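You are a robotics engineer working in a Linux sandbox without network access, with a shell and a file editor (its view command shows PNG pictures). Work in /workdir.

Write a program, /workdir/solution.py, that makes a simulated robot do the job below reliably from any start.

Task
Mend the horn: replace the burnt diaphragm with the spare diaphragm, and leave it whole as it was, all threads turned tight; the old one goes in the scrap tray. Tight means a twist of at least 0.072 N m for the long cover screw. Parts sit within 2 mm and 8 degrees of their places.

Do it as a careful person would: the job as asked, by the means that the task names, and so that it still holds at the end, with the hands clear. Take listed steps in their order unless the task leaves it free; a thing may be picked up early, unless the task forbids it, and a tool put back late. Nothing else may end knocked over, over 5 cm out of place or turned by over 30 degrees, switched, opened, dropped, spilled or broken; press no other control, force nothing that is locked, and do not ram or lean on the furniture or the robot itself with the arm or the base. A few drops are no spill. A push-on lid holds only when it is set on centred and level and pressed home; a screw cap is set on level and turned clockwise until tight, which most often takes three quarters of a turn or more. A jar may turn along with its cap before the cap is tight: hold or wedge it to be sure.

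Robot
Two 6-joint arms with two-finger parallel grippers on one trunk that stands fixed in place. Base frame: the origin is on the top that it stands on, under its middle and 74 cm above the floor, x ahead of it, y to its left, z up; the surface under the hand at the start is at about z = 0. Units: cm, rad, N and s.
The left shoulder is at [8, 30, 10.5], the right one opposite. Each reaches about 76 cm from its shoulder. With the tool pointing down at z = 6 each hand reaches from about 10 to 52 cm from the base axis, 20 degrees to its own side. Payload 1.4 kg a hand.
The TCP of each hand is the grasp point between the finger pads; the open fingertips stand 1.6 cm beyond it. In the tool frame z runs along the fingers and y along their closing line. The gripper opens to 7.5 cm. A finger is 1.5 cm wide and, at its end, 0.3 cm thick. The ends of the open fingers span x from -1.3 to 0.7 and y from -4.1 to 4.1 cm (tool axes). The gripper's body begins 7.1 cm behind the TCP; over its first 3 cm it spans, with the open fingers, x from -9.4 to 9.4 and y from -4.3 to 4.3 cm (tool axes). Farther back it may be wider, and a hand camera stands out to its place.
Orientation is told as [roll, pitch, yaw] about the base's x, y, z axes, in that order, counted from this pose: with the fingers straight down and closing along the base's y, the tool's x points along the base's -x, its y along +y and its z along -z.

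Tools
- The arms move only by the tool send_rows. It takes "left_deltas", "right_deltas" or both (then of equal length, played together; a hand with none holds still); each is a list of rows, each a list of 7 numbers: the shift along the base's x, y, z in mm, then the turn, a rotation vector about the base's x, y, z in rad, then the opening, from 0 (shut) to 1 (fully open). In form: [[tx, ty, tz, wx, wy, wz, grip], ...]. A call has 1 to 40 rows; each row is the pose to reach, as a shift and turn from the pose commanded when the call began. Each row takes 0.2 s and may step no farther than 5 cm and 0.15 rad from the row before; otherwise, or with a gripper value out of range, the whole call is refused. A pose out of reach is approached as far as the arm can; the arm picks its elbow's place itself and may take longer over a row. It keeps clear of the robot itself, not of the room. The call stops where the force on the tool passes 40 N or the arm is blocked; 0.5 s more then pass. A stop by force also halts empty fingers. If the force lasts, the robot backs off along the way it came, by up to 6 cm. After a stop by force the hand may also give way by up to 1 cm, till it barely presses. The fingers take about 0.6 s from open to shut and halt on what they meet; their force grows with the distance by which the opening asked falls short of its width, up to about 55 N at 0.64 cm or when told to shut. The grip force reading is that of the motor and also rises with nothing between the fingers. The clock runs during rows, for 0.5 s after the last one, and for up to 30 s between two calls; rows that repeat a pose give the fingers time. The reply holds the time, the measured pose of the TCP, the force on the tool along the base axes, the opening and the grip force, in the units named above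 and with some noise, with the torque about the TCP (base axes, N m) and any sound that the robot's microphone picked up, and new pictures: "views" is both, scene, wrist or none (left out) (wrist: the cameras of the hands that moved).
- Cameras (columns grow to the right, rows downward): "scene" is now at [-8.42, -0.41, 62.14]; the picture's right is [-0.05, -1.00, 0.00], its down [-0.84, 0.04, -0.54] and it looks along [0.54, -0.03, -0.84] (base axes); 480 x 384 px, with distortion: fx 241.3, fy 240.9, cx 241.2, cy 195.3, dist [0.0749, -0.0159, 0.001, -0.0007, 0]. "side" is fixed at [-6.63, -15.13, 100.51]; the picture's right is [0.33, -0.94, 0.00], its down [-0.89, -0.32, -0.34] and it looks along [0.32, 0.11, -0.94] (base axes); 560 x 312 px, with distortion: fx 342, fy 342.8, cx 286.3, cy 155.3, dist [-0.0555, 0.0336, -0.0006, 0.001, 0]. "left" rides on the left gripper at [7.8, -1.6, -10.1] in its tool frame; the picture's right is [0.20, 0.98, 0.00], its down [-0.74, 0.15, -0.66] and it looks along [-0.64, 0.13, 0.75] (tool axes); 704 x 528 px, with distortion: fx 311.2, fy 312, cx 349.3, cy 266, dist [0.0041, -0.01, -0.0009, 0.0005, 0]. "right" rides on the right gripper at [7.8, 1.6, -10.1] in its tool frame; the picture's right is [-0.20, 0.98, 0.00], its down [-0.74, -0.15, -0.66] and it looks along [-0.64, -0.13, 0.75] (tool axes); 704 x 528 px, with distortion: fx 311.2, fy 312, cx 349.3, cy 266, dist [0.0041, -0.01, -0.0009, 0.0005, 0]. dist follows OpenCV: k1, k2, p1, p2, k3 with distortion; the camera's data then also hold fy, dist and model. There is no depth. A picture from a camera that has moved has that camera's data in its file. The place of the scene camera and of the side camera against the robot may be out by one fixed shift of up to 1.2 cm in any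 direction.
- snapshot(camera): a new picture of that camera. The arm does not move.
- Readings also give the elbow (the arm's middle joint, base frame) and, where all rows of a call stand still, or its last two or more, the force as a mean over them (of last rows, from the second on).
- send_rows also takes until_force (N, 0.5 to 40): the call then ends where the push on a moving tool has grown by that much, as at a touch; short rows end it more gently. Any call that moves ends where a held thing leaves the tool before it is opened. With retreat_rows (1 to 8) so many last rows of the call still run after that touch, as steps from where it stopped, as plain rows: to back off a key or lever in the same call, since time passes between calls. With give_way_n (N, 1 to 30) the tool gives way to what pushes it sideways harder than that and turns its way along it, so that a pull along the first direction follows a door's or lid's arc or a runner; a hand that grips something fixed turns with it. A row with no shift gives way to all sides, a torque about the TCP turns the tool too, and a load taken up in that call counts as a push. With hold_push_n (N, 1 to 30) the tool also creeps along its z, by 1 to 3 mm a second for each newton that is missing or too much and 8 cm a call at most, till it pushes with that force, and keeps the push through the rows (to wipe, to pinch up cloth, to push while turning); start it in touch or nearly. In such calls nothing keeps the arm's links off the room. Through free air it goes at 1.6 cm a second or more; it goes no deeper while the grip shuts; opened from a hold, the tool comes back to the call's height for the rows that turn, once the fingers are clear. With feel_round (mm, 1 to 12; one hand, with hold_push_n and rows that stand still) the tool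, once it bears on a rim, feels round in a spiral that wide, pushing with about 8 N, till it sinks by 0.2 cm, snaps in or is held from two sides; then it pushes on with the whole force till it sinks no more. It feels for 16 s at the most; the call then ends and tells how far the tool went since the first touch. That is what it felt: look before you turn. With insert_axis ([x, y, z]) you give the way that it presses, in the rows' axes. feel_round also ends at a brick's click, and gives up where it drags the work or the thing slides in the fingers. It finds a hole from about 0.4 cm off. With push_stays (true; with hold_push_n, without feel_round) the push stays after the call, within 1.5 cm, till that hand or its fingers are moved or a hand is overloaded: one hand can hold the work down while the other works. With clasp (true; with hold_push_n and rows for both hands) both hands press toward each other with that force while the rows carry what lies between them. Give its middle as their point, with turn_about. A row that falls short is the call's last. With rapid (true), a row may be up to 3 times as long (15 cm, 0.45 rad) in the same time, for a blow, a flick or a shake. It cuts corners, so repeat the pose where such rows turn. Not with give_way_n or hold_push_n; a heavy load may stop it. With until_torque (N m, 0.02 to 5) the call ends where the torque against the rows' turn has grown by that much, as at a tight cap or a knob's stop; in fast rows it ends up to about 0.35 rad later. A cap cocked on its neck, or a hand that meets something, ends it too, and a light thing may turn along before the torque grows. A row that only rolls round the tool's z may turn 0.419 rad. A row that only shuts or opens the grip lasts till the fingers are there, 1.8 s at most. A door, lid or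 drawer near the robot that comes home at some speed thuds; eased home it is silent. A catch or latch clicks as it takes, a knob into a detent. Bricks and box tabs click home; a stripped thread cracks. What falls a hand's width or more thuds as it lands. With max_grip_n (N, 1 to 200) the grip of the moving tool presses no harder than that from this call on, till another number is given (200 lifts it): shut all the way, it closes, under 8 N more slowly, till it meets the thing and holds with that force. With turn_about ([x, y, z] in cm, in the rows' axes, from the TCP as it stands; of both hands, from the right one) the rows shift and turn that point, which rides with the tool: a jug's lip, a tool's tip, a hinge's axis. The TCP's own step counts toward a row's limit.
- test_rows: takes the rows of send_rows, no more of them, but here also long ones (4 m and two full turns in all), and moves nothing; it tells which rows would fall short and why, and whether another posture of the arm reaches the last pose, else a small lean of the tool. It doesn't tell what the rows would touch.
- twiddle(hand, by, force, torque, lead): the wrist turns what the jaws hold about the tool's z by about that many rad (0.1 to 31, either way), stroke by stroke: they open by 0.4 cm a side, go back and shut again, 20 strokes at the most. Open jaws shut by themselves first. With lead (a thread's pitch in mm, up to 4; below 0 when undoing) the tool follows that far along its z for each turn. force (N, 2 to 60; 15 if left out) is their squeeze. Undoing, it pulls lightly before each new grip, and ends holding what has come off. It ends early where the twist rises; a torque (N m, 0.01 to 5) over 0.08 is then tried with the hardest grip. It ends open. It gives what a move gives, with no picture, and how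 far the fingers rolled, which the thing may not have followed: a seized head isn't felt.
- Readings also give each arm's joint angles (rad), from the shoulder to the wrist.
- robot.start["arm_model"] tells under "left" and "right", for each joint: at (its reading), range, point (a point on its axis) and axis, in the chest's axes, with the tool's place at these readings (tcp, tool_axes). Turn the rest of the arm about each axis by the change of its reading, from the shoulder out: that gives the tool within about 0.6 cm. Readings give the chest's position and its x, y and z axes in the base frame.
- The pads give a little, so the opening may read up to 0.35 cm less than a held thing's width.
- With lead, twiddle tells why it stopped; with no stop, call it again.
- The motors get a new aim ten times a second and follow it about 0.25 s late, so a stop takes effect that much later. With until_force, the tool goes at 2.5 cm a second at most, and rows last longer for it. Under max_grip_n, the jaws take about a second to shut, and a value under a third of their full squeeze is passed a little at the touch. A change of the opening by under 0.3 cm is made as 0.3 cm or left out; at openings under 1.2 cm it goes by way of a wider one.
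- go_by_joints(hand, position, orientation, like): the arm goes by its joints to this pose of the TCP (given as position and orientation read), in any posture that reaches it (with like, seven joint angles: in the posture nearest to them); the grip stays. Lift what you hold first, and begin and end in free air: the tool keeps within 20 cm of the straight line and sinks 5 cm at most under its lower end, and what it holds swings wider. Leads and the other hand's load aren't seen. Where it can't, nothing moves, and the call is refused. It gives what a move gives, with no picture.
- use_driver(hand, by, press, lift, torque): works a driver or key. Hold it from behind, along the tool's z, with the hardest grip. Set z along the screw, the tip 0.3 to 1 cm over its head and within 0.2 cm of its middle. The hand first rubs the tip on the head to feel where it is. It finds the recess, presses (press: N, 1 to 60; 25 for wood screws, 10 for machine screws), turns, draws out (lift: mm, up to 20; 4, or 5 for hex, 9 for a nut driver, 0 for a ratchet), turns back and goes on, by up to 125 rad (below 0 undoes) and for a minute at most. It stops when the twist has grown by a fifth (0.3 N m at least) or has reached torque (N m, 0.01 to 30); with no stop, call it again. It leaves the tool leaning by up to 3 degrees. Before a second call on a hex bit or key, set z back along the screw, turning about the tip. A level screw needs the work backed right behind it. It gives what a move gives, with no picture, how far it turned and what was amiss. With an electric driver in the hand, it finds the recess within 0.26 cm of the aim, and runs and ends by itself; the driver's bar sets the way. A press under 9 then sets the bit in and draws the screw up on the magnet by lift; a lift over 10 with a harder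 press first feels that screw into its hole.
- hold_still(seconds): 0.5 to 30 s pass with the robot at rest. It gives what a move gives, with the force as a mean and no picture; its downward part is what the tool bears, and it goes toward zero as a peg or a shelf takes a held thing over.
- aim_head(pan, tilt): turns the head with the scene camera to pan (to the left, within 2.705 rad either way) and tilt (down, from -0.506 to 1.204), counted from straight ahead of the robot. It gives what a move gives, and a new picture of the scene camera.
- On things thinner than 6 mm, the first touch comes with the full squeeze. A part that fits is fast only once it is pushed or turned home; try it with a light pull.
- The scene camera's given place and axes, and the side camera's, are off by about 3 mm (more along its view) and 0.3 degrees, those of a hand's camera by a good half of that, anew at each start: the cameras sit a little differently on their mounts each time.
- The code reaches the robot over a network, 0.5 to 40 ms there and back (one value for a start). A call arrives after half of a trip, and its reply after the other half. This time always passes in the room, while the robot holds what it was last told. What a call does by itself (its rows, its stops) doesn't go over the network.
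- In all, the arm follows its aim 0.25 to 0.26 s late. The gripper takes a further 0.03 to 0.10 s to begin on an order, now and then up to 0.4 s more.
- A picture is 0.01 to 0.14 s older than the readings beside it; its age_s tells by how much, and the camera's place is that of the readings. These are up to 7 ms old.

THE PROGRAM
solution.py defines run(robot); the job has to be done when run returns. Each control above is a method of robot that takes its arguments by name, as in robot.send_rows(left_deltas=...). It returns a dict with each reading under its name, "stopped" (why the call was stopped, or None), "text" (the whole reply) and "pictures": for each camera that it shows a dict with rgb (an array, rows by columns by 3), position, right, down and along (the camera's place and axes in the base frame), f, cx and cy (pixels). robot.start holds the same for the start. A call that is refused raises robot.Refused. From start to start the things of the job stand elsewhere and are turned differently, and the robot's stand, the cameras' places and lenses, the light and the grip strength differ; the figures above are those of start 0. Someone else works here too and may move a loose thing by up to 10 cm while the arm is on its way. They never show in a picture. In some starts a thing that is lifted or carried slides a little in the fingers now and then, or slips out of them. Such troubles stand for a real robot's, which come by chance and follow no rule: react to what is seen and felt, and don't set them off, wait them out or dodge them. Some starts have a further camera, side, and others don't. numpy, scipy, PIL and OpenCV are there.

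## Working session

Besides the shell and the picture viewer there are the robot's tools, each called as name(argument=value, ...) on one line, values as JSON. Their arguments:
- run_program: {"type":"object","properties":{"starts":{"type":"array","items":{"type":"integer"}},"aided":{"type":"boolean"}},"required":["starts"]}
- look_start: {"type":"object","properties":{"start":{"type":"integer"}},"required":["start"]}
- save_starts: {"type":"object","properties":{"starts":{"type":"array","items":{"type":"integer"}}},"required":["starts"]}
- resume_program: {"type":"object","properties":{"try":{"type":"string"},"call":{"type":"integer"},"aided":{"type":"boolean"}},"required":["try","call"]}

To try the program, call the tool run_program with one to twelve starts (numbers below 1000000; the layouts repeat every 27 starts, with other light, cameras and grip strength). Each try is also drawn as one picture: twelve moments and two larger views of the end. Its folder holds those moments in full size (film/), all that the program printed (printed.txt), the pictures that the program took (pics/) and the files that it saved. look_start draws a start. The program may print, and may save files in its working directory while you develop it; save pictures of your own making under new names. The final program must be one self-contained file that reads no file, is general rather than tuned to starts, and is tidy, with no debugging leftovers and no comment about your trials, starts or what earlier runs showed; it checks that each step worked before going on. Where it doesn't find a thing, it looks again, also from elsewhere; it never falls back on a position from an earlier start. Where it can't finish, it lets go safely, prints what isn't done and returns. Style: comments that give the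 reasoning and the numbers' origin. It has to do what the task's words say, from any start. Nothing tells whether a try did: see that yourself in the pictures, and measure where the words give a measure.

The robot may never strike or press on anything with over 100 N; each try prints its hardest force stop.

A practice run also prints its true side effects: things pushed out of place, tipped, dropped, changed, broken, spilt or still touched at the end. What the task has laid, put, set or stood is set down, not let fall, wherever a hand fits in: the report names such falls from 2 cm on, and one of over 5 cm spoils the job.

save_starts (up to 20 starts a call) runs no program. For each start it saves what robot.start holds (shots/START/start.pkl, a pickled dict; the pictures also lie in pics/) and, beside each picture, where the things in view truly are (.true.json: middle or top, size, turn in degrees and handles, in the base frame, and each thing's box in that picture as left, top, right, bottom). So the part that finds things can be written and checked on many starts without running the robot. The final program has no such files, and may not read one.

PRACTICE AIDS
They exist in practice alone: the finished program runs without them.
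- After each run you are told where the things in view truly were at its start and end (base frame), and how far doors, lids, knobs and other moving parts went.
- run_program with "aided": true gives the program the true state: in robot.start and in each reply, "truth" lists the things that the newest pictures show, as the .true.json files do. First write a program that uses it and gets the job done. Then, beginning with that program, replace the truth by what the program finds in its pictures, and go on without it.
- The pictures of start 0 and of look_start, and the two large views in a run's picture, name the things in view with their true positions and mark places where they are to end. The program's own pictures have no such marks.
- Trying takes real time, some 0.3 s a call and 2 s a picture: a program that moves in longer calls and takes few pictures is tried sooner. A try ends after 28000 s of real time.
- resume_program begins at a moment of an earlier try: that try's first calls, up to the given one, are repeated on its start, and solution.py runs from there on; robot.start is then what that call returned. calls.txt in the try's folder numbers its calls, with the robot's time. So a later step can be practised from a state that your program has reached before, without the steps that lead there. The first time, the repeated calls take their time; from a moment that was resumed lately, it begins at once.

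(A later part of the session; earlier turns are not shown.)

```bash
cd /workdir && cat src/c_arm.py && cat src/d_models.py
```

```text
# ---------------------------------------------------------------- what is known of the arms and things

class GiveUp(Exception):
    """A step that can't be finished."""


class Dropped(GiveUp):
    """A held thing has left the fingers."""


class HeldDown(GiveUp):
    """The cover doesn't come up because a screw is in its thread."""


class Belief:
    """One Kalman filter over the errors of both arms' readings and the poses of the things."""

    def __init__(self):
        self.members, self.cov = [], np.zeros((0, 0))

    def join(self, member, spread):
        """Take in a member with independent errors of that spread; gives its place in the filter."""
        place = slice(len(self.cov), len(self.cov) + len(spread))
        self.cov = np.pad(self.cov, (0, len(spread)))
        self.cov[place, place] = np.diag(np.square(spread))
        self.members.append(member)
        return place

    def update(self, G, doubt, step, doubt_after):
        """Take in a fit that moved the six numbers G @ errors by step and narrowed their doubt."""
        gain = self.cov @ G.T @ np.linalg.inv(doubt)
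        self.cov -= gain @ (doubt - doubt_after) @ gain.T
        self.cov = (self.cov + self.cov.T) / 2
        change = gain @ step
        for member in self.members:
            member.correct(change[member.place])


def carried(A, B):
    """The matrix that turns a nudge of pose A into that of a pose B which rides on it."""
    D = inv(B) @ A
    R = D[:3, :3]
    return np.block([[R, np.cross(D[:3, 3], R.T).T], [np.zeros((3, 3)), R]])


class Thing:
    """A thing with its model. It stands in the room, or rides on a holder: a hand or another thing."""

    def __init__(self, belief, name, solids):
        self.belief, self.name, self.solids = belief, name, solids
        self.corners = np.vstack([solid.corners() for solid in solids])
        self.holder, self.local = None, None
        self.place = belief.join(self, np.zeros(6))

    @property
    def pose(self):
        return self.local if self.holder is None else self.holder.pose @ self.local

    @property
    def found(self):
        return self.local is not None and getattr(self.holder, 'found', True)

    def correct(self, change):
        if self.local is not None:
            self.local = nudge(self.local, change)

    def slopes(self):
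        """The nudge of its pose for each error in the filter."""
        G = np.zeros((6, len(self.belief.cov)))
        G[:, self.place] = np.eye(6)
        return G if self.holder is None else G + carried(self.holder.pose, self.pose) @ self.holder.slopes()

    def put(self, pose, spread, holder=None):
        """Forget what was known: it is within spread of pose, in its holder's axes if it has one."""
        self.holder, self.local = holder, pose
        self.belief.cov[self.place], self.belief.cov[:, self.place] = 0, 0
        self.loosen(spread)

    def hand_to(self, holder):
        """From now on it rides on holder (None: it stands), from where it is believed to be."""
        pose, G = self.pose, self.slopes()
        if holder is not None:
            G = G - carried(holder.pose, pose) @ holder.slopes()
        F = np.eye(len(self.belief.cov))
        F[self.place] = G
        self.belief.cov = F @ self.belief.cov @ F.T
        self.holder, self.local = holder, pose if holder is None else inv(holder.pose) @ pose

    def loosen(self, spread, axes=None):
        """Allow for a move of that spread, in its own axes or in those of the pose axes."""
        turned = np.eye(6) if axes is None else carried(axes, self.pose)
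        self.belief.cov[self.place, self.place] += turned * np.square(spread) @ turned.T


# ---------------------------------------------------------------- the arms

SHOULDER = np.eye(6)[1]
PINCH = np.array([0, 0, 1.2])       # the middle of the finger pads in the tool's axes
WRIST = np.array([-4.4, 0, -16.6])  # where the last two joints' axes meet


def hand_spheres(mirror, width, tips):
    """Spheres (x, y, z, radius in the tool's axes) that fill fingers, body, camera and wrist."""
    spheres = [(x, y, -8.7, 1.7) for x in (-7.8, -5.4, -3, -.8) for y in (-2.8, 0, 2.8)]
    spheres += [(7.8, 1.6 * mirror, -10.1, 3), (3.5, 0, -12, 2.5), (-4.4, 0, -12.5, 4.5), (-4.4, 0, -17, 5.5)]
    for z in (1.6, -.6, -2.6, -4.6, -6.4)[0 if tips else 1:]:
        # A finger is a wedge that widens by 0.93 cm and thickens by 0.27 cm for each cm from its tip.
        back, radius = -.8 - .93 * (1.8 - z), .15 + .135 * (1.8 - z)
        spheres += [(x, side * (width / 2 + radius), z, radius) for side in (-1, 1)
                    for x in np.linspace(back + radius, .7 - radius, int(-back / 2) + 2)]
    return np.array(spheres)


class Arm:
    """One arm: where its hand truly is, and how to get it to a pose in spite of its soft joints."""

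    # A joint moves only once its aim leads it by about this much (measured in small steps).
    PLAY = np.array([6.5, 13, 12, 7, 5, 5]) * 1e-3
    # No weight rests on the first joint's gear, so the arm trails that motor by this much (seen by camera).
    BACKLASH = .0025
    # Stiffness in N cm / rad, from how far each joint gives under the driver's weight.
    STIFFNESS = np.array([80, 80, 80, 10, 10, 10]) * 100.
    COUNT = .0015       # a turn below this can't be told from none

    def __init__(self, robot, belief, side):
        self.robot, self.belief, self.side = robot, belief, side
        self.mirror = 1 if side == 'right' else -1
        model = robot.start['arm_model'][side]
        chest = frame(np.array(robot.start['chest axes']).T, robot.start['chest position'])
        self.joints = [k for k, axis in enumerate(model['axis']) if any(axis)]
        self.zero, self.limits, points, axes = (np.array(model[k], float)[self.joints]
                                                for k in ('at', 'range', 'point', 'axis'))
        self.points = apply(chest, points)
        self.axes = axes @ chest[:3, :3].T / np.linalg.norm(axes, axis=1, keepdims=True)
        u, _, vt = np.linalg.svd(np.array(model['tool_axes'], float).T)
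        self.home = chest @ frame(u @ vt, model['tcp'])
        # Each joint truly stands at its reading + an offset + a share of its travel + a give under load
        # + a share of its backlash.
        self.errors = np.zeros(24)
        self.place = belief.join(self, np.r_[[.015, .025, .025, .045, .045, .045], [.02] * 6, [5e-5] * 6, [.4] * 6])
        self.forces = {}        # name: (point in the tool's axes, force of the hand on it in the base's axes)
        self.other, self.held, self.held_width = None, None, 0.
        self.q, self.slack, self.trim = self.zero, np.zeros(6), np.zeros(6)
        self.read(robot.start)
        self.opening, self.aim = min(1., self.width / 7.5), self.q + self.slack
        view = View(robot.start['pictures'][side])
        self.mount = fit_mount(view, inv(self.chain(self.q)[0]) @ view.pose, self.mirror, self.width)

    def read(self, reply, aims=()):
        # The joints read in steps of 0.1 degree; the pose, read to 0.1 mm and 1 mrad, refines them.
        q = np.array(reply[self.side + '_joint angles'])[self.joints]
        roll, pitch, yaw = reply[self.side + '_orientation']
        turn = rot(yaw * UP) @ rot([0, pitch, 0]) @ rot([roll, 0, 0]) @ np.diag([-1., 1., -1.])
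        T, J = self.chain(q)
        weight = np.r_[[.006] * 3, [.0004] * 3] ** -2
        miss = gap(T, frame(turn, reply[self.side + '_position']))
        q = q + np.linalg.solve(J.T * weight @ J + np.eye(6) / .0006 ** 2, J.T * weight @ miss)
        # The aims on the way here tell on which side of the backlash the arm was left.
        swing, before = self.q[0], self.slack[0]
        for aim in aims:
            swing = np.clip(swing, *(aim[0] - self.trim[0] + self.PLAY[0] * np.array([-1, 1])))
        self.slack[0] = np.clip(q[0] - swing, -self.BACKLASH, self.BACKLASH)
        q = q - self.slack
        # What the error model leaves out grows with the way travelled.
        self.loosen(.004 * np.sqrt(abs(q - self.q)) + .15 * abs(self.slack[0] - before) * np.eye(6)[0])
        self.q, self.width, self.reply = q, reply[self.side + '_gripper_width'], reply

    def correct(self, change):
        self.errors += change

    def loosen(self, spread):
        """Allow for a change of that spread in the joints' offsets."""
        offsets = self.place.start + np.arange(6)
        self.belief.cov[offsets, offsets] += np.square(spread)

    def links(self, q):
        """The tool's pose at joint angles q, and a point and the axis of each joint."""
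        T, points, axes = np.eye(4), [], []
        for point, axis, turn in zip(self.points, self.axes, q - self.zero):
            points.append(apply(T, point))
            axes.append(T[:3, :3] @ axis)
            R = rot(axis * turn)
            T = T @ frame(R, point - R @ point)
        return T @ self.home, np.array(points), np.array(axes)

    def chain(self, q):
        """The tool's pose at joint angles q, and its nudge for each joint's turn."""
        T, points, axes = self.links(q)
        return T, np.vstack([(np.cross(axes, T[:3, 3] - points) @ T[:3, :3]).T, (axes @ T[:3, :3]).T])

    def torques(self, q):
        if not self.forces:
            return np.zeros(6)
        T, J = self.chain(q)
        local = [(point, T[:3, :3].T @ force) for point, force in self.forces.values()]
        return J.T @ sum(np.r_[force, np.cross(point, force)] for point, force in local)

    def terms(self, q):
        return np.array([np.ones(6), q - self.zero, self.torques(q), self.slack])

    def angles(self, q):
        return q + (self.errors.reshape(4, 6) * self.terms(q)).sum(0)

    def truly(self, q):
        return self.chain(self.angles(q))

    @property
    def pose(self):
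        return self.truly(self.q)[0]

    def slopes(self):
        G = np.zeros((6, len(self.belief.cov)))
        J = self.truly(self.q)[1]
        G[:, self.place] = np.hstack([J * term for term in self.terms(self.q)])
        return G

    def solve(self, goal, q=None):
        """The readings at which the hand truly is at goal, or None if it is out of reach."""
        q = self.q if q is None else q
        weight = np.r_[1, 1, 1, 20, 20, 20]
        for _ in range(12):
            T, J = self.truly(q)
            miss, J = gap(T, goal) * weight, J * weight[:, None]
            if np.linalg.norm(miss) < .003:
                return q
            step = np.linalg.solve(J.T @ J + .05 * np.eye(6), J.T @ miss)
            # 0.05 rad short of the limits leaves room for the aim to lead the joint.
            q = np.clip(q + step / max(1, abs(step).max() / .5), self.limits[:, 0] + .05, self.limits[:, 1] - .05)
        return None

    def bearing(self, point):
        """The heading from the arm's foot to a point."""
        return np.arctan2(point[1] - self.points[0, 1], point[0] - self.points[0, 0])

    def folded(self, bearing):
        """Readings with the hand 18 cm out and 28 cm up, leaning by 45 degrees: above all on the table."""
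        return np.array([bearing * self.mirror, -.68, 1.75, 1.29, np.pi / 2, 0])

    def reach(self, goal):
        """Like solve, but whatever the arm's present posture.

        The first guess is in closed form, from the arm model's build: the shoulder lies 2 cm ahead of
        the foot, three links of 26.4, 25.2 and 7.4 cm swing in one plane, and they end in the wrist.
        """
        wrist = apply(goal, WRIST)
        bearing = self.bearing(wrist)
        R = rot(-bearing * UP) @ goal[:3, :3] * [-1, 1, -1]
        pitch, roll, spin = np.arctan2(R[0, 2], R[2, 2]), np.arcsin(R[1, 2].clip(-1, 1)), np.arctan2(R[1, 0], R[1, 1])
        out = np.linalg.norm((wrist - self.points[0])[:2]) - 2 + 7.4 * np.sin(pitch)
        up = wrist[2] - self.points[1, 2] + 7.4 * np.cos(pitch)
        cosine = (out ** 2 + up ** 2 - 26.4 ** 2 - 25.2 ** 2) / (2 * 26.4 * 25.2)
        bend = np.arccos(np.clip(cosine, -1, .99))
        shoulder = np.arctan2(out, up) - np.arctan2(25.2 * np.sin(bend), 26.4 + 25.2 * np.cos(bend))
        q = np.array([bearing * self.mirror, shoulder, bend + .24, np.pi + pitch - shoulder - bend - .24,
                      np.pi / 2 + roll * self.mirror, -spin * self.mirror])
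        if cosine > 1.05 or (q < self.limits[:, 0] - .05).any() or (q > self.limits[:, 1] + .05).any():
            return None
        return self.solve(goal, q)

    def spheres(self, q, hand, upper_arm=False):
        """The spheres of hand, and spheres along the arm, in the base's axes."""
        T, joints, _ = self.links(self.angles(q))
        arm = [np.linspace(joints[k], joints[k + 1], 7) for k in ((1, 2) if upper_arm else (2,))]
        return np.vstack([np.c_[apply(T, hand[:, :3]), hand[:, 3]], np.c_[np.vstack(arm), [5.] * 7 * len(arm)]])

    def hand(self, load=True):
        spheres = hand_spheres(self.mirror, self.width, True)
        if self.held and load:
            corners = apply(self.held.local, self.held.corners)
            spheres = np.vstack([spheres, np.c_[corners, np.zeros(len(corners))]])
        return spheres

    def strain(self, q):
        return self.torques(q) / self.STIFFNESS

    def rows(self, start, stop, pace):
        """The number of even steps from start to stop in each of which the hand shifts and turns by less than pace."""
        speeds = np.array([self.chain(at)[1] @ (stop - start) for at in np.linspace(start, stop, 3)])
        return int((np.linalg.norm(speeds.reshape(3, 2, 3), axis=2) / pace).max()) + 1

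    def deltas(self, aims):
        """Joint aims as the robot's rows."""
        base = self.chain(self.aim)[0]
        rows = [[*10 * (T[:3, 3] - base[:3, 3]), *rotvec(T[:3, :3] @ base[:3, :3].T), self.opening]
                for T, _ in map(self.chain, aims)]
        return {self.side + '_deltas': np.array(rows).tolist()}

    def permits(self, goal):
        """Whether the robot's guard against meeting itself lets the hand come down to goal."""
        aims = [self.reach(shift(z=rise) @ goal) for rise in (4, 0)]
        return all(aim is not None for aim in aims) and 'short' not in self.robot.test_rows(**self.deltas(aims))['text']

    def send(self, aims, **options):
        """Play rows through these joint aims. False if the robot cut the move short."""
        # A row may step 5 cm and 0.15 rad at most, so longer steps are split.
        aims = [aim for a, b in zip([self.aim, *aims], aims)
                for aim in np.linspace(a, b, self.rows(a, b, (4.5, .135)) + 1)[1:]]
        for first in range(0, len(aims), 40):
            some = aims[first:first + 40]
            reply = self.robot.send_rows(**self.deltas(some), **options)
            self.read(reply, [] if reply['stopped'] else some)
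            self.aim = some[-1]
            for arm in (self, self.other) if reply['stopped'] else ():
                # After a stop the robot aims both arms at where they stand.
                arm.aim = arm.q + arm.slack
            self.other.read(reply)
            if self.held and self.width < self.held_width - .8:
                raise Dropped(f'the {self.held.name} slipped out of the {self.side} hand')
            if self.reply['stopped']:
                return False
            if 'out of reach' in self.reply['text'] and abs(self.lead()).max() > .03:
                self.aim = self.rest()
                return False
        return True

    def lead(self):
        return self.aim - self.q - self.trim - self.strain(self.q)

    def rest(self):
        """The aim that pulls on no joint, so that none slips."""
        return self.aim - self.lead() + self.slack

    def follow(self, route):
        """Lead the joints through route, each aim ahead by the play in the joint's direction."""
        aims, lead, last, run = [], np.clip(self.lead(), -self.PLAY, self.PLAY), self.q, np.zeros(6)
        for q in route:
            step = np.where(abs(q - last) > self.COUNT / 2, q - last, 0)
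            run = np.where(step * run < 0, 0, run) + step
            lead, last = np.where(step, np.sign(step) * self.PLAY, lead), last + step
            aims.append(last + lead + self.trim + self.strain(q))
        if not self.send(aims):
            return False
        # A joint that has run freely should trail its aim by just the play; what is left over is an offset.
        excess = np.clip(self.lead() - np.sign(run) * self.PLAY, -self.PLAY, self.PLAY)
        self.trim += .3 * excess * (abs(run) > 10 * self.COUNT)
        return True

    def glide(self, stops, pace=2.5):
        """Move through these readings, the hand pace cm a row at most."""
        route, q = [], self.q
        for stop in stops:
            rows = self.rows(q, stop, (pace, .04 * pace))
            # The first row is split as it also takes up the play, the last so that the joints catch up.
            steps = [.4, *range(1, rows), *(rows - np.array([.4, .15, .04, 0]))]
            route += [q + (stop - q) * step / rows for step in steps]
            q = stop
        return self.follow(route)

    def go(self, goal, pace=1.5):
        """A short move to a pose."""
        stop = self.solve(goal)
        if stop is None:
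            raise GiveUp(f'the {self.side} hand can not reach {goal[:3, 3].round(1)}')
        return self.glide([stop], pace)

    def settle(self, goal, within, turn, point=PINCH, tries=10):
        """Correct till a point (tool axes) is within those bounds (base axes) of its place at goal.

        Each joint that is moved lands a reading step or two off, and more if it has to turn back,
        so of all sets of joints the one is moved that promises the smallest miss.
        """
        scale, drag = 1 / np.r_[within, [turn] * 3], 0
        for attempt in range(tries + 1):
            T, J = self.truly(self.q)
            turned = np.kron(np.eye(2), T[:3, :3]) * scale[:, None]
            J = turned @ carried(T, T @ shift(*point)) @ J
            miss = turned @ gap(T @ shift(*point), goal @ shift(*point))
            if abs(miss).max() < 1 or attempt == tries:
                return abs(miss).max() < 1
            lead, options = self.lead() - drag, []
            for chosen in list(itertools.product((0, 1), repeat=6))[1:]:
                A = J * chosen
                step = np.linalg.solve(A.T @ A + np.eye(6) / .03 ** 2, A.T @ miss)
                slack = abs(np.sign(step) * self.PLAY - lead)
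                scatter = (A ** 2).sum(0) @ (.5 * self.COUNT + .06 * slack) ** 2
                options.append((np.sum((miss - A @ step) ** 2) + scatter, chosen, step))
            _, chosen, step = min(options)
            eased, before = np.clip(lead, -.6 * self.PLAY, .6 * self.PLAY), self.q
            self.send([self.aim - lead + np.where(chosen, .85 * step + np.sign(step) * self.PLAY, eased)] * 2)
            # A joint that stuck, or trails by more than the play, is led by that much more next time.
            lead, way = self.lead() - drag, np.sign(self.q - before) * (abs(self.q - before) > 1.5 * self.COUNT) * chosen
            excess = np.where(way, .5 * (lead - way * self.PLAY), lead - np.clip(lead, -self.PLAY, self.PLAY))
            drag += np.clip(excess, -self.PLAY, self.PLAY)

    def lever(self, q, point):
        """How far a point (tool axes) rises for each rad of the shoulder."""
        T, J = self.truly(q)
        return T[2, :3] @ (carried(T, T @ shift(*point)) @ J)[:3, 1]

    def above(self, goal, rise, point=PINCH):
        """The pose from which a dip of that much ends at goal."""
        q = self.reach(goal)
        return shift(z=rise) @ goal if q is None else self.truly(q + SHOULDER * rise / self.lever(q, point))[0]

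    def dip(self, rise, point=PINCH, brisk=False):
        """Raise or lower a point (tool axes) by the shoulder alone; gives how far it fell short.

        The shoulder is about level with the work, so this is a nearly plumb move, and as the other
        joints stay at rest it has none of their sideways scatter. It pushes with some 5 N at most.
        Unless it is to be brisk, it takes the last 5 mm in two further steps so as not to overshoot.
        """
        lever, start = self.lever(self.q, point), self.q
        goal, way = self.q[1] + rise / lever, np.sign(rise / lever)
        aim = self.rest() + SHOULDER * way * self.PLAY[1]
        for share in (1, 1) if brisk else (max(.5, 1 - .5 / max(abs(rise), .01)), .7, 1):
            turn = share * (goal - self.q[1])
            if turn * way < self.COUNT / 2:
                break
            rows = np.linspace(0, turn, int(abs(turn * lever) / (2 if brisk else .4)) + 2)[1:]
            if not self.send([aim + SHOULDER * row for row in [*rows, rows[-1]]]) or way * self.lead()[1] > .035:
                break
            # Another joint that has crept meanwhile is drawn back.
            aim = np.where(SHOULDER, self.aim, self.rest() + 2 * (start - self.q))
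        return (goal - self.q[1]) * way * abs(lever)

    def grip(self, width, **options):
        self.opening = float(np.clip(width / 7.5, 0, 1))
        # Under a force limit the fingers may still be on their way when a call ends.
        for _ in range(5):
            before = self.width
            self.send([self.rest()] * 3, **options)
            if min(abs(self.width - width), abs(self.width - before)) < .15:
                break

    def let_go(self, width):
        self.held, self.forces = None, {}
        self.grip(width)

    def view(self):
        self.send([self.aim], views='wrist')
        view = View(self.reply['pictures'][self.side])
        hide_gripper(view, self.mount, self.mirror, self.width)
        view.pose = self.pose @ self.mount
        return view


# ---------------------------------------------------------------- models
# Sizes were measured from pictures taken all round each thing.

# The horn: origin on the table under its axis, x toward the far screw, red dot toward -y.
PLATE = 7.8
BOLTS = [4.1 * np.array([np.cos(a), np.sin(a)]) for a in np.radians([0, 120, -120])]
HORN = [Box('black', 6, 8, (0, .4), trim=1, step=.5),
        Drum('black', 4.8, (0, 1.6), edges=''), Drum('black', 3., (0, 4.8), edges=''),
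        Drum('steel', 5., (4.8, 5.4)), Drum('black', 5.2, (5.4, 7)), Drum('steel', 5., (7, PLATE)),
        Drum('steel', 3.45, (PLATE, PLATE + .35), bore=2.94, edges=''),
        Drum('red', .36, (PLATE, PLATE + .01), (0, -4.46), edges='t', step=.15),
        Drum('black', 1.76, (PLATE, PLATE + .01), edges='t'),
        *[Drum('black', .23, (PLATE, PLATE + .01), at, edges='t') for at in BOLTS]]

# The horn's parts, each with its origin in the middle of its underside.
COVER = [Drum('blue', 3.97, (0, 2.42)), Drum('blue', 1.96, (2.2, 3.75), edges='s'),
         Drum('blue', 1.81, (3, 4.02), edges='t'), *[Drum('blue', .74, (0, 2.5), at) for at in BOLTS],
         *[Drum('chrome', .45, (2.5, 3.3), at, edges='') for at in BOLTS]]
RING = [Drum('bright', 2.8, (-.03, .87), bore=2.08, edges='tbsij', step=.2)]
FRAME = [Drum('black', 2.8, (.03, 1.17), bore=1.83, step=.2), Drum('black', 2., (1, 1.33), bore=1.83, edges='i'),
         Box('red', .43, (-3.5, -2.6), (.03, .84), step=.12), Box('bright', .43, (2.6, 3.5), (.03, .84), step=.12)]
SPARE = [*FRAME, Drum('gold', 1.63, (0, 1.04), edges='')]
BURNT = [*FRAME, Drum('black', 1.83, (0, 1.04), edges='')]

# The driver: origin at its tip, z up the shaft, the way bar's green end toward +y.
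BAR = 10.25
DRIVER = [Box('green', 2.09, 2.09, (11.22, 22), fillet=.6), Box('black', 2.11, 1.3, (12.66, 19.09), step=.2),
          Drum('black', 1.43, (9.6, 11.22), edges='s', step=.15), Drum('black', 1., (8.6, 9.6), edges=''),
          Box('green', .4, (0, 3), (BAR - .5, BAR + .5), step=0), Box('red', .4, (-3, 0), (BAR - .5, BAR + .5), step=0),
          Rod(.3, (2.3, 8.6)), Rod(.27, (.5, 2.3))]

# The other things, each with its origin on the table under its middle. The tool block lies along x
# and has the plain screwdriver in its far hole; STAND is the place of the driver's tip in it.
STAND = np.array([-4.15, 0, .6])
BLOCK = [Box('wood', 9.5, 3.5, (0, 7), step=.5), Drum('chrome', .3, (7, 10), (4.15, 0), edges=''),
         Drum('yellow', 1.5, (10, 19.6), (4.15, 0), edges='')]
TRAY = [Box('red', 6.2, 6.2, (0, .4), step=0),
        *[Box('red', x, y, (0, 3), trim=.5, step=.5) for wall in ((-6.5, -6.2), (6.2, 6.5))
          for x, y in ((wall, 6.5), (6.5, wall))]]
SCREW_BLOCK = [Box('wood', 2, 4.8, (0, 2.6))]
PAD = [Box('pink', 4, 4, (0, .8))]
BOTTLE = [Drum('bright', 1.7, (0, 6), edges='s'), Drum('blue', .95, (6.4, 8.2))]

MODELS = {'horn': HORN, 'cover': COVER, 'ring': RING, 'burnt diaphragm': BURNT, 'spare diaphragm': SPARE,
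          'driver': DRIVER, 'tool block': BLOCK, 'scrap tray': TRAY, 'pad': PAD,
          'screw block': SCREW_BLOCK, 'bottle': BOTTLE}

# How a thing is picked out where its place isn't known: the colour of a patch on it, the patch's
# middle in the thing's axes, its area in cm2, and the turns in degrees from which a fit is tried.
SIGNS = {
    'horn': ('blue', (0, 0, 10), (20, 110), (-30, 0, 30)),
    'tool block': ('wood', (0, 0, 5), (50, 400), (-60, -40, -20, 0, 20, 40, 60)),
    'scrap tray': ('red', (0, 0, 1.5), (50, 260), (-30, 0, 30)),
    'screw block': ('wood', (0, 0, 1.5), (20, 80), (-60, -30, 0, 30, 60, 90)),
    'pad': ('pink', (0, 0, .6), (20, 90), (-30, 0, 30)),
    'bottle': ('blue', (0, 0, 7.5), (1.5, 9), (0,)),
    'cover': ('blue', (0, 0, 2), (20, 110), (-40, 0, 40))}

# The robot's own fixed parts: the post of the head with its flange, and the foot of each arm with
# the space over its mounting plate that the robot keeps the hands out of (mapped with test_rows).
FIXTURES = [Drum('black', 3.5, (0, 70)), Drum('black', 6, (0, 2)),
            *[Drum('black', 5.5, (0, 15), (6, y)) for y in (30, -30)],
            *[Box('black', (1, 9.5), (y - 9.7, y + 9.7), (0, 4.8)) for y in (30, -30)]]
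```

```bash
cd /workdir && cat src/e_bench.py
```

```text
# ---------------------------------------------------------------- finding things and moving among them

FLAT = np.array([0, 0, .02, .003, .003, 0])     # how well a thing on the table keeps to its plane
NUDGE = np.array([.8, .8, 0, 0, 0, .1])         # how far a touch may push a thing along the table
SLIP = np.repeat([.4, .1], 3)                   # how far a thing may shift in the fingers or in the horn
LEAFLET_FACE = np.array([-.85, 0, .53])         # the leaflet leans back by a little over 30 degrees


class Bench:
    """The arms and the things on the table."""

    def __init__(self, robot):
        self.robot, self.belief = robot, Belief()
        self.arms = self.left, self.right = [Arm(robot, self.belief, side) for side in ('left', 'right')]
        self.left.other, self.right.other = self.right, self.left
        self.things = {name: Thing(self.belief, name, solids) for name, solids in MODELS.items()}
        self.horn, self.cover, self.ring, self.burnt, self.spare, self.driver, self.block, self.tray, self.pad = \
            list(self.things.values())[:9]
        self.diaphragms = self.burnt, self.spare
        self.false_leads = []
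        self.back = 70.     # how far ahead the table is free

    def known(self, *but):
        return [thing for thing in self.things.values() if thing.found and thing not in but]

    def making_way(self, arm):
        """The other arm, unless it holds something: plans need not mind where it is now."""
        return [] if arm.other.held else [arm.other]

    def picture(self, arm):
        view, other = arm.view(), arm.other
        hide_spheres(view, other.spheres(other.q, other.hand(load=False), True))
        return view

    def overview(self):
        """The head camera's picture of the whole table, with the arms swung out of its way."""
        for arm in self.arms:
            self.travel(arm, arm.folded(-.8 * arm.mirror))
        view = View(self.robot.aim_head(pan=-.15, tilt=.95)['pictures']['scene'])
        for arm in self.arms:
            hide_spheres(view, arm.spheres(arm.q, arm.hand(load=False), True))
        return view

    def fit(self, view, arm, thing, again=False):
        """Refine a thing's pose by a picture from that hand; False if it isn't seen."""
        camera = inv(arm.pose @ arm.mount)
        guess, others = camera @ thing.pose, [(t.solids, camera @ t.pose) for t in self.known(thing)]
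        G = thing.slopes() - carried(arm.pose, thing.pose) @ arm.slopes()
        # The models and the camera's mount are good to about 0.2 mm and 0.1 degree.
        doubt = G @ self.belief.cov @ G.T + np.diag(np.repeat([.02, .002], 3) ** 2)
        fit, upset = Fit(view, thing.solids, guess, doubt, others), (0, np.zeros(6))
        turn = tab_turn(view, thing.solids, fit.pose, others) if thing in self.diaphragms and not again else 0
        if turn:
            thing.local = thing.local @ upright(0 * UP, turn + gap(guess, fit.pose)[5])
            thing.loosen([0, 0, 0, 0, 0, .04])
            return self.fit(view, arm, thing, again=True)
        # Where that fits poorly, a joint may have jumped across its backlash, as it does when its load
        # changes sides; or the thing may have been nudged or have slid in the fingers.
        unsure = [a for a in self.arms if a not in view.gauged and abs(G[:, a.place]).max() > 1e-6]
        joints = np.hstack([np.zeros((6, 0)), *(G[:, a.place][:, :6] for a in unsure)])
        upsets = [(2 * Arm.BACKLASH, np.zeros(6))] * bool(unsure) + [(2 * Arm.BACKLASH, NUDGE if thing.holder is None else SLIP)]
        for jump, move in upsets:
            if fit.share < .85:
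                wider = Fit(view, thing.solids, guess, doubt + jump ** 2 * joints @ joints.T + np.diag(move ** 2), others)
                if wider.sound() and wider.count > 1.2 * fit.count + 3:
                    fit, upset = wider, (jump, move)
        if not fit.sound():
            return False
        view.gauged += unsure
        for jumper in unsure:
            jumper.loosen(upset[0])
        thing.loosen(upset[1])
        self.belief.update(G, fit.prior, gap(guess, fit.pose), fit.doubt)
        return True

    def see(self, arm, *things):
        """Take a picture with that hand and refine these things by it; gives those that were seen."""
        view = self.picture(arm)
        return [thing for thing in things if self.fit(view, arm, thing)]

    def leads(self, view, label, thing):
        """The poses from which a fit of a thing is worth trying."""
        if thing in self.diaphragms:
            leads = [lead @ upright(0 * UP, turn) for lead in dark_rings(view, thing is self.spare)[:5]
                     for turn in (0, -.3, .3)]
        elif thing is self.ring or thing is self.horn and self.cover.holder is not thing:
            # With no colour to go by, the 10 cm round its last place are combed.
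            leads = [upright([*thing.pose[:2, 3] + step, 0], yaw_of(thing.pose))
                     for step in itertools.product((0, -4, 4, -8, 8, -12, 12), repeat=2)]
        else:
            colour, spot, areas, turns = SIGNS[thing.name]
            yaw = yaw_of(thing.pose) if thing is self.cover else 0
            leads = [upright(place, yaw + np.radians(turn)) @ shift(*-np.array(spot))
                     for place in patches(view, label, colour, spot[2], areas) for turn in turns]
        return [lead for lead in leads if self.may_stand(thing, lead[:3, 3])]

    def may_stand(self, thing, place):
        """Whether a place is in reach, not taken by something else and not yet looked at in vain."""
        return (min(np.linalg.norm(place[:2] - arm.points[0, :2]) for arm in self.arms) < 56
                and all(solid.distance(place[None])[0] > 1 for solid in FIXTURES)
                and all(np.linalg.norm(place - lead) > 3 for t, lead in self.false_leads if t is thing)
                and all(solid.distance(apply(inv(t.pose), [place + .6 * UP]))[0] > .3
                        for t in self.known(thing, self.pad) if t.holder is None for solid in t.solids))

    def search(self, view, thing):
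        """Look all over a picture for a thing that stands on the table; False if it isn't there."""
        label, camera = labels(view), inv(view.pose)
        riders = [t for t in self.things.values() if t.holder is thing]
        others = [(t.solids, camera @ t.pose) for t in self.known(thing, *riders)]
        # A diaphragm may lie on the pad or aslant on its edge.
        rest = np.array([0, 0, .5, .12, .12, 0]) if thing in self.diaphragms else FLAT
        doubt = np.diag(np.array([1.5, 1.5, .6, .03, .03, .3]) ** 2 + rest ** 2)
        best, pose = .35, None
        for lead in self.leads(view, label, thing):
            T = camera @ lead
            if thing in self.diaphragms and T[2, 3] > 50:
                # From this far its edges blur together, so the lead is taken on trust if it is in sight.
                if pose is None and cast(others, apply(T, [UP]))[0][0] > 1:
                    pose = lead
                continue
            fit = Fit(view, thing.solids, T, doubt, others + [(t.solids, T @ t.local) for t in riders])
            if fit.share > best and fit.count > 15:
                scene = [(thing.solids, fit.pose), *((t.solids, fit.pose @ t.local) for t in riders)]
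                rating = fit.share * agreement(view, label, scene)
                if rating > best:
                    best, pose = rating, view.pose @ fit.pose
        if pose is not None:
            # The head camera's place may be out by 1.2 cm, and a hand's as much before its first look.
            thing.put(upright([*pose[:2, 3], 0], yaw_of(pose)), rest + [1.2, 1.2, 0, 0, 0, .1])
        return pose is not None

    def hunt(self, thing):
        """Find a thing with the head camera or else with the hands', which also see behind the horn."""
        if self.search(self.overview(), thing):
            return
        for swing, arm in itertools.product((1., .4, -.3), self.arms):
            if not arm.held:
                self.travel(arm, arm.folded(swing * arm.mirror) + [0, .14, .05, 0, 0, 0])
                view = self.picture(arm)
                if thing is not self.horn and self.horn.found:
                    self.fit(view, arm, self.horn)
                    view.pose = arm.pose @ arm.mount
                if self.search(view, thing):
                    return
        raise GiveUp(f'the {thing.name} is nowhere to be seen')

    def viewpoints(self, arm, thing):
        """Readings from which that hand's camera has a clear sight of a thing, the nearest first."""
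        middle = apply(thing.pose, (thing.corners.min(0) + thing.corners.max(0)) / 2)
        others = [(t.solids, t.pose) for t in self.known(thing, arm.held) if t.holder is not thing]
        others.append(([Drum('black', 8, (0, 17), arm.points[0, :2])], np.eye(4)))     # the arm's own shoulder
        # A load hides the middle of the picture, so a hand that holds something looks past it.
        aside = 8 if arm.held else 0
        for (tilt, back, height), swing in itertools.product(
                ((.3, 2, 11), (.3, 4, 16), (.6, 9, 16), (.6, 13, 22), (.6, 14, 26), (.1, -1, 9)), (0, .6, -.6, 1.2, -1.2)):
            pose = upright([*middle[:2], 0], arm.bearing(middle) + swing) @ hand_pose([-back, aside, height], 0, tilt)
            q, eye = arm.reach(pose), (pose @ arm.mount)[:3, 3]
            if q is not None and self.room(arm, [q], ignore=self.making_way(arm))[0] > 3:
                rays = middle + [[2, 0, 0], [-2, 0, 0], [0, 2, 0], [0, -2, 0]] - eye
                if cast([(solids, shift(*-eye) @ T) for solids, T in others], rays)[0].min() > .95:
                    yield q

    def inspect(self, thing, *arms):
        """Look at a standing thing with the first of arms that can, and find it again if it isn't there."""
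        for _ in range(4):
            for arm, q in itertools.islice(((arm, q) for arm in arms for q in self.viewpoints(arm, thing)), 2):
                self.stand_back(arm.other)
                self.travel(arm, q)
                view, before = self.picture(arm), thing.pose
                # A diaphragm's round outline fits at any turn, so its turn is always sought anew.
                if thing not in self.diaphragms and self.fit(view, arm, thing):
                    return
                if self.search(view, thing) and self.fit(view, arm, thing):
                    if np.linalg.norm(gap(before, thing.pose)[:2]) < 4:
                        return
                    break
            else:
                self.false_leads.append((thing, thing.pose[:3, 3]))
                self.hunt(thing)
        raise GiveUp(f'the {thing.name} can not be seen well')

    def room(self, arm, readings, hand=None, ignore=()):
        """At each of these readings, the least distance from the arm and its load to anything else."""
        hand, other = arm.hand() if hand is None else hand, arm.other
        spheres = np.array([arm.spheres(q, hand) for q in readings])
        points = spheres[..., :3].reshape(-1, 3)
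        gaps = [points[:, 2], (points - [self.back, 0, 0]) @ LEAFLET_FACE]
        gaps += [solid.distance(points) for solid in FIXTURES]
        if other not in ignore:
            # The robot itself keeps its arms about 2 cm farther apart than they need.
            far = other.spheres(other.q, other.hand(), True)
            gaps.append((cdist(points, far[:, :3]) - far[:, 3]).min(1) - 2)
        for thing in self.known(arm.held, other.held, *ignore):
            local = apply(inv(thing.pose), points)
            gaps += [solid.distance(local) for solid in thing.solids]
        return (np.min(gaps, 0).reshape(len(readings), -1) - spheres[..., 3]).min(1)

    def way(self, arm, stop):
        """A short way to the readings stop that keeps 2 cm from everything, or less only near its ends."""
        ends = arm.q, stop
        rooms = self.room(arm, ends)

        def free(a, b):
            readings = np.linspace(a, b, int(abs(b - a).max() / .05) + 2)
            near = np.min([room + 8 * abs(readings - end).max(1) for room, end in zip(rooms, ends)], 0)
            return (self.room(arm, readings) > np.minimum(near, 2.2) - .2).all()

        def turnings(q, draws):
            lifted = [q - SHOULDER * lift for lift in (0, .12, .25, .4)]
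            drawn_in = [q + share * (arm.folded(q[0] * arm.mirror) - q) for share in (.5, 1)]
            drawn = lifted[2] + np.random.default_rng(0).normal(0, [.2, .2, .2, .3, .2, .7], (draws, 6))
            options = np.clip([*lifted, *drawn_in, *drawn], arm.limits[:, 0] + .04, arm.limits[:, 1] - .04)
            return [q, *(option for option in options[1:] if free(q, option))]

        if free(*ends):
            return [stop]
        for draws in (0, 40):
            ways = [np.array([arm.q, a, b, stop]) for a, b in itertools.product(*(turnings(q, draws) for q in ends))]
            for way in sorted(ways, key=lambda way: np.linalg.norm(np.diff(way, axis=0) * [1, 1, 1, .5, .5, .3], axis=1).sum()):
                if free(way[1], way[2]):
                    return [b for a, b in zip(way, way[1:]) if (a != b).any()]
        raise GiveUp(f'there is no free way for the {arm.side} arm')

    def travel(self, arm, goal):
        """Move to a pose or to joint readings, round whatever is in the way."""
        stop = goal if goal.shape == (6,) else arm.reach(goal)
        if stop is None:
            raise GiveUp(f'the {arm.side} hand can not reach {goal[:3, 3].round(1)}')
        for _ in range(3):
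            if abs(stop - arm.q).max() < .025:
                return
            if arm.glide(self.way(arm, stop)):
                # In free air no joint trails by twice its play, unless the robot's aim has shifted.
                arm.trim += arm.lead() - np.clip(arm.lead(), -2 * arm.PLAY, 2 * arm.PLAY)
                return
        raise GiveUp(f'the {arm.side} arm is held up on its way')

    def stand_back(self, arm):
        """Take an empty hand out of the other's way."""
        if not arm.held:
            self.travel(arm, arm.folded(-.3 * arm.mirror))

    def survey(self):
        """Fold the arms away and find what is on the table."""
        for arm in self.arms:
            # Nothing is known yet, so each arm rises in its own plane with its fingers drawn in.
            arm.grip(1.5)
            arm.glide([arm.q - .45 * SHOULDER, arm.folded(0)])
            arm.grip(7.5)
        self.cover.put(shift(z=PLATE), [.04, .04, .02, .003, .003, .01], self.horn)
        self.driver.put(shift(*STAND), [.15, .15, .03, .02, .02, .1], self.block)
        view = self.overview()
        for name in ('horn', 'tool block', 'scrap tray', 'screw block', 'pad', 'bottle', 'spare diaphragm'):
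            self.search(view, self.things[name])
        for thing in (self.horn, self.block, self.tray, self.spare):
            if not thing.found:
                self.hunt(thing)
        # The leaflet stands behind all the other things, with a finger's breadth to spare at least.
        self.back = max(self.horn.pose[0, 3] + 11, self.spare.pose[0, 3] + 5.5)
        # The horn is large and plain to see, so it is the best thing to gauge each arm's errors by.
        for arm in self.arms:
            self.inspect(self.horn, arm)
```

```bash
cd /workdir && cat src/f_parts.py
```

```text
# ---------------------------------------------------------------- handling the horn's parts

# seat: height of its underside in the horn. grip: height of the pinch on it; the fingers end 0.85 cm
# lower, just above what lies beneath. hover: height over the seat at which it touches nothing yet.
# The weights (N) are reckoned from how far the wrist gives under each.
Part = collections.namedtuple('Part', 'seat grip width opening squeeze hover weight')
DIAPHRAGM = Part(PLATE, 1.5, 5.4, 7.5, 15, .7, .1)
PARTS = {'cover': Part(PLATE, 3.45, 3.9, 5.4, 20, 1.15, .9), 'ring': Part(9., 1.25, 5.4, 7.5, 15, .5, .3),
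         'burnt diaphragm': DIAPHRAGM, 'spare diaphragm': DIAPHRAGM}
LEAN = .6       # the fingers' lean at which the left hand reaches over the horn wherever that stands
SLIDE = np.array([.12, .02, .12, .01, .03, .01])    # how far a part may slide in the fingers (tool axes)

# A way to hold a part: the arm, and the pose of its hand in the part's axes.
Grip = collections.namedtuple('Grip', 'arm pose')


class Fitter(Bench):
    """Moves parts between the horn and the table."""

    def __init__(self, robot):
        super().__init__(robot)
        self.failed = []    # (arm, pose of its hand) of each grip that went wrong

    def seat_of(self, part):
        return self.horn.pose @ shift(z=PARTS[part.name].seat)

    def cramped(self, place):
        """Whether a place is so near an arm's foot that the robot's guard may refuse a grip there."""
        return min(np.linalg.norm(place[:2, 3] - arm.points[0, :2]) for arm in self.arms) < 21

    def opening(self, part, place):
        return PARTS[part.name].width + 1 if self.cramped(place) else PARTS[part.name].opening

    def space(self, part, grip, place):
        """The room round the open hand at a part in that place, and on its way down; -1 if it is out of reach."""
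        arm, pose = grip.arm, place @ grip.pose
        if abs(wrap(heading_of(pose) - arm.bearing(pose[:3, 3]))) > 1.8:
            return -1
        low = arm.reach(pose)
        high = None if low is None else arm.solve(shift(z=4) @ pose, low)
        if high is None:
            return -1
        hand = hand_spheres(arm.mirror, self.opening(part, place), False)
        return self.room(arm, np.linspace(low, high, 3), hand, [part, *self.making_way(arm)]).min()

    def grips(self, part, options, place, needed=.7):
        """The grips (arm, heading, tilt) of options for which there is room with the part in that place.

        The roomiest come first, but those like one that has failed come last.
        """
        def failures(grip):
            return sum(arm is grip.arm and np.linalg.norm(gap(place @ grip.pose, pose) * np.repeat([1, 10], 3)) < 3
                       for arm, pose in self.failed)

        grips = [Grip(arm, hand_pose(PARTS[part.name].grip * UP, heading, tilt) @ shift(*-PINCH))
                 for arm, heading, tilt in options]
        rated = [(min(self.space(part, grip, place), 2), grip) for grip in grips]
        return [grip for space, grip in sorted(rated, key=lambda pair: 5 * failures(pair[1]) - pair[0]) if space > needed]

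    def permitted(self, part, grips):
        """Those of the grips that the robot's guard allows where the part lies."""
        if not self.cramped(part.pose):
            return grips
        for arm in self.arms:
            self.stand_back(arm)
            if not arm.held:
                arm.grip(self.opening(part, part.pose))
        return [grip for grip in grips if grip.arm.permits(part.pose @ grip.pose)]

    def horn_heading(self):
        """The left hand's heading at the horn: straight from its arm, but well off the diaphragm's tabs."""
        return np.clip(self.left.bearing(self.horn.pose[:3, 3]) - yaw_of(self.horn.pose), -1.3, -.9)

    def horn_grips(self, part, place, needed=.7):
        """The left hand's grips on a part in that place that also serve at the horn."""
        options = [(self.left, self.horn_heading() + swing, LEAN) for swing in (0, -.1, .1, -.2, .2)]
        return [grip for grip in self.grips(part, options, place, needed)
                if self.left.reach(shift(z=4) @ self.seat_of(part) @ grip.pose) is not None]

    def any_grips(self, part, arms):
        """The grips by which a part can be lifted from where it lies."""
        if part.holder is self.horn:
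            return self.horn_grips(part, part.pose)
        # Closing within 40 degrees of the line of a diaphragm's tabs would meet the tabs.
        headings = [a for a in np.radians(range(0, 360, 15)) if part not in self.diaphragms or abs(np.sin(a)) > .64]
        options = []
        for arm, tilt in itertools.product(arms, (.3, .1, LEAN, .75, -.2, -.4)):
            ahead = arm.bearing(part.pose[:3, 3]) - yaw_of(part.pose)
            options += [(arm, heading, tilt) for heading in sorted(headings, key=lambda a: abs(wrap(a - ahead)))]
        return self.permitted(part, self.grips(part, options, part.pose))

    def spots(self, part):
        """Free places on the table in easy reach of the left hand, the roomier and nearer first."""
        foot = self.left.points[0] * [1, 1, 0]
        spots = np.array([foot + radius * np.array([np.cos(a), np.sin(a), 0])
                          for radius in range(26, 47, 4) for a in np.arange(-1.5, .9, .1)])
        gaps = [solid.distance(spots) for solid in FIXTURES]
        for thing in self.known(part):
            gaps += [solid.distance(apply(inv(thing.pose), spots)) for solid in thing.solids]
            if thing is self.tray or thing.name in PARTS and thing.holder is None:
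                # The hand's camera needs the 14 cm before each thing that the hand has yet to visit.
                toward = (foot - thing.pose[:3, 3]) / np.linalg.norm(foot - thing.pose[:3, 3])
                gaps.append(cdist(spots, thing.pose[:3, 3] + np.outer([6, 10, 14], toward)).min(1) - 2.5)
        free = np.min(gaps, 0) - abs(part.corners[:, :2]).max()
        cost = .1 * np.linalg.norm(spots - part.pose[:3, 3], axis=1) - np.minimum(free, 4)
        # The table ends beyond y = 50.
        usable = (free > 1.5) & (spots[:, 0] < self.back - 8) & (spots[:, 1] < 50)
        return [spots[k] for k in np.argsort(cost) if usable[k] and not self.cramped(upright(spots[k]))]

    def waiting_place(self, part, grips):
        """One of the grips, and a place for a part from which the left hand can later put it into the horn.

        If no single move turns it far enough, this gives one that turns it part of the way.
        """
        spots = self.spots(part)[:40]
        for needed, turns in ((1.9, (0, .35, -.35, .7, -.7)), (1.1, (0, .35, -.35, .7, -.7, 1.4, -1.4, 2.1, -2.1))):
            for turn, spot in itertools.product(turns, spots):
                place = upright(spot, self.left.bearing(spot) - self.horn_heading() + turn)
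                if abs(turn) > 1 or self.horn_grips(part, place, needed):
                    for grip in grips:
                        if self.space(part, grip, place) > needed:
                            return grip, place
        raise GiveUp(f'there is no room to move the {part.name}')

    def approach(self, part, grip):
        """Bring the open fingers round a part, looking on the way; False if that doesn't come off."""
        arm = grip.arm
        self.stand_back(arm.other)
        self.travel(arm, arm.above(part.pose @ grip.pose, 5))
        arm.grip(self.opening(part, part.pose))
        for rise in (2, 0, None):
            if part not in self.see(arm, *self.sights(part)):
                return False
            if rise is not None:
                arm.go(arm.above(part.pose @ grip.pose, rise), pace=.8)
        arm.settle(part.pose @ grip.pose, (.15, .15, .1), .025)
        return np.linalg.norm(gap(arm.pose, part.pose @ grip.pose)[:3]) < .5

    def sights(self, part):
        return [self.horn, part] if part.holder is self.horn else [part]

    def pick(self, part, grip):
        """Take a part and lift it clear; False if it wasn't where expected or wasn't caught."""
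        arm, size, holder, opening = grip.arm, PARTS[part.name], part.holder, self.opening(part, part.pose)
        if self.approach(part, grip):
            arm.grip(0, max_grip_n=size.squeeze)
            if abs(arm.width - size.width) < .35:
                self.take(arm, part)
                arm.forces['weight'] = (part.local[:3, 3], size.weight * UP)
                # A cover whose screws still hold comes up by their 4 mm of play only.
                if part is not self.cover or arm.dip(1.6) < .7:
                    arm.dip(3)
                    self.check_load(arm, *[holder] * bool(holder))
                    return True
                arm.dip(size.seat - part.pose[2, 3])
                part.hand_to(holder)
                arm.let_go(opening)
                arm.dip(3)
                raise HeldDown('a screw holds the cover down')
            arm.grip(opening)
        self.failed.append((arm, part.pose @ grip.pose))
        arm.dip(3)
        arm.grip(7.5)
        return False

    def take(self, arm, thing):
        """The fingers have closed on a thing, which moves it a little."""
        arm.held, arm.held_width = thing, arm.width
        thing.hand_to(arm)
        thing.loosen([.1, .1, .05, .02, .02, .03])

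    def check_load(self, arm, *others):
        """Look how the held part sits in the fingers now; gives those of the others that were seen."""
        view, part = self.picture(arm), arm.held
        part.loosen(SLIDE, arm.pose @ shift(*PINCH))
        self.fit(view, arm, part)
        return [thing for thing in others if self.fit(view, arm, thing)]

    def set_down(self, arm, place):
        """Stand the held part on the table or in the tray."""
        part = arm.held
        self.travel(arm, arm.above(place @ inv(part.local), 4.5))
        self.check_load(arm)
        arm.go(arm.above(place @ inv(part.local), 1.2))
        # Aiming 2.5 mm too low makes sure of the touch and presses with a newton or two.
        arm.dip(place[2, 3] - part.pose[2, 3] - .25)
        part.put(upright([*part.pose[:2, 3], place[2, 3]], yaw_of(part.pose)), FLAT + [.4, .4, 0, 0, 0, .03])
        arm.let_go(self.opening(part, place))
        arm.dip(3.5)
        self.see(arm, part)
        arm.grip(7.5)

    def sits(self, part, within):
        """Whether a part is within that distance of its seat, and level to 2 degrees and true to 5."""
        miss = gap(self.seat_of(part), part.pose)
        return np.linalg.norm(miss[:3]) < within and np.linalg.norm(miss[3:5]) < .035 and (part is self.ring or abs(miss[5]) < .09)

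    def seat(self, part):
        """Set the held part into the horn and let go; True if it then sits in its place."""
        arm, size = self.left, PARTS[part.name]

        def hover(rise):
            return arm.above(self.seat_of(part) @ inv(part.local), rise, part.local[:3, 3])

        for _ in range(3):
            self.travel(arm, hover(5))
            if self.check_load(arm, self.horn):
                break
            self.inspect(self.horn, arm)
        else:
            raise GiveUp(f'the horn can not be seen past the {part.name}')
        for rise in (2.8, size.hover):
            arm.go(hover(rise), pace=.8)
            self.check_load(arm, self.horn)
        for _ in range(3):
            arm.settle(hover(size.hover), (.06, .06, .15), .012, part.local[:3, 3])
            self.see(arm, self.horn, part)
            if np.linalg.norm((apply(arm.pose, part.local[:3, 3]) - apply(hover(size.hover), part.local[:3, 3]))[:2]) < .09:
                break
        # The cover's screws stand out under it. If it stops while their tips are half caught by the
        # threads, they are wrenched aside and jam in it, so it goes down in one stroke.
        arm.dip(size.seat - part.pose[2, 3] - .05, part.local[:3, 3], brisk=part is self.cover)
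        # A part that has landed on the rim of its seat is eased sideways till it drops in.
        for _ in range(3):
            self.check_load(arm, self.horn)
            if self.sits(part, .13):
                break
            arm.settle(hover(-.05), (.06, .06, .1), .02, part.local[:3, 3], tries=3)
        part.put(shift(z=size.seat) @ upright(0 * UP, yaw_of(inv(self.horn.pose) @ part.pose)), np.repeat([.15, .03], 3), self.horn)
        arm.let_go(size.opening)
        arm.dip(3)
        seen = self.see(arm, self.horn, part)
        arm.grip(7.5)
        # The task allows 2 mm and 8 degrees; the rest is left for the camera's error.
        return part in seen and self.sits(part, .16)

    def nearest_arms(self, part):
        free = [arm for arm in self.arms if not arm.held]
        return sorted(free, key=lambda arm: np.linalg.norm(part.pose[:2, 3] - arm.points[0, :2]))

    def persist(self, part, attempt):
        """Repeat an attempt at a part till it works, finding the part anew each time."""
        for _ in range(7):
            if part.holder is None:
                self.inspect(part, *self.nearest_arms(part))
            try:
                if attempt(part):
                    return
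            except Dropped as trouble:
                print(f'{trouble}; looking for it')
                self.recover(part)
            if part.holder is self.horn:
                self.inspect(self.horn, self.left)
        raise GiveUp(f'the {part.name} could not be moved')

    def recover(self, part):
        """A part has fallen: it is looked for under the hand."""
        arm = part.holder
        part.put(upright([*part.pose[:2, 3], 0], yaw_of(part.pose)), FLAT + [2, 2, 0, 0, 0, .3])
        arm.let_go(7.5)

    def park_part(self, part):
        """Move a part to where it can wait for the left hand."""
        grip, place = self.waiting_place(part, self.any_grips(part, self.nearest_arms(part)))
        if not self.pick(part, grip):
            return False
        self.set_down(grip.arm, place)
        return True

    def make_ready(self, part):
        """True if the left hand can take a part the right way round for the horn; else it is moved."""
        if not self.cramped(part.pose) and self.horn_grips(part, part.pose, 1):
            return True
        self.park_part(part)
        return False

    def scrap(self, part):
        """Lay a part in the middle of the scrap tray."""
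        self.inspect(self.tray, self.left)
        grips = self.any_grips(part, [self.left])
        if not grips or not self.pick(part, grips[0]):
            return False
        self.inspect(self.tray, self.left)
        floor = apply(self.tray.pose, .4 * UP)
        places = [upright(floor, self.left.bearing(floor) - heading_of(grips[0].pose) + turn)
                  for turn in (0, .3, -.3, .6, -.6)]
        self.set_down(self.left, max(places, key=lambda place: min(self.space(part, grips[0], place), 1.3)))
        return abs(gap(self.tray.pose, part.pose)[:2]).max() < 3

    def install(self, part):
        """Put a part into the horn."""
        if part.holder is None and not self.make_ready(part):
            return False
        grips = self.horn_grips(part, part.pose)
        return bool(grips) and self.pick(part, grips[0]) and self.seat(part)
```

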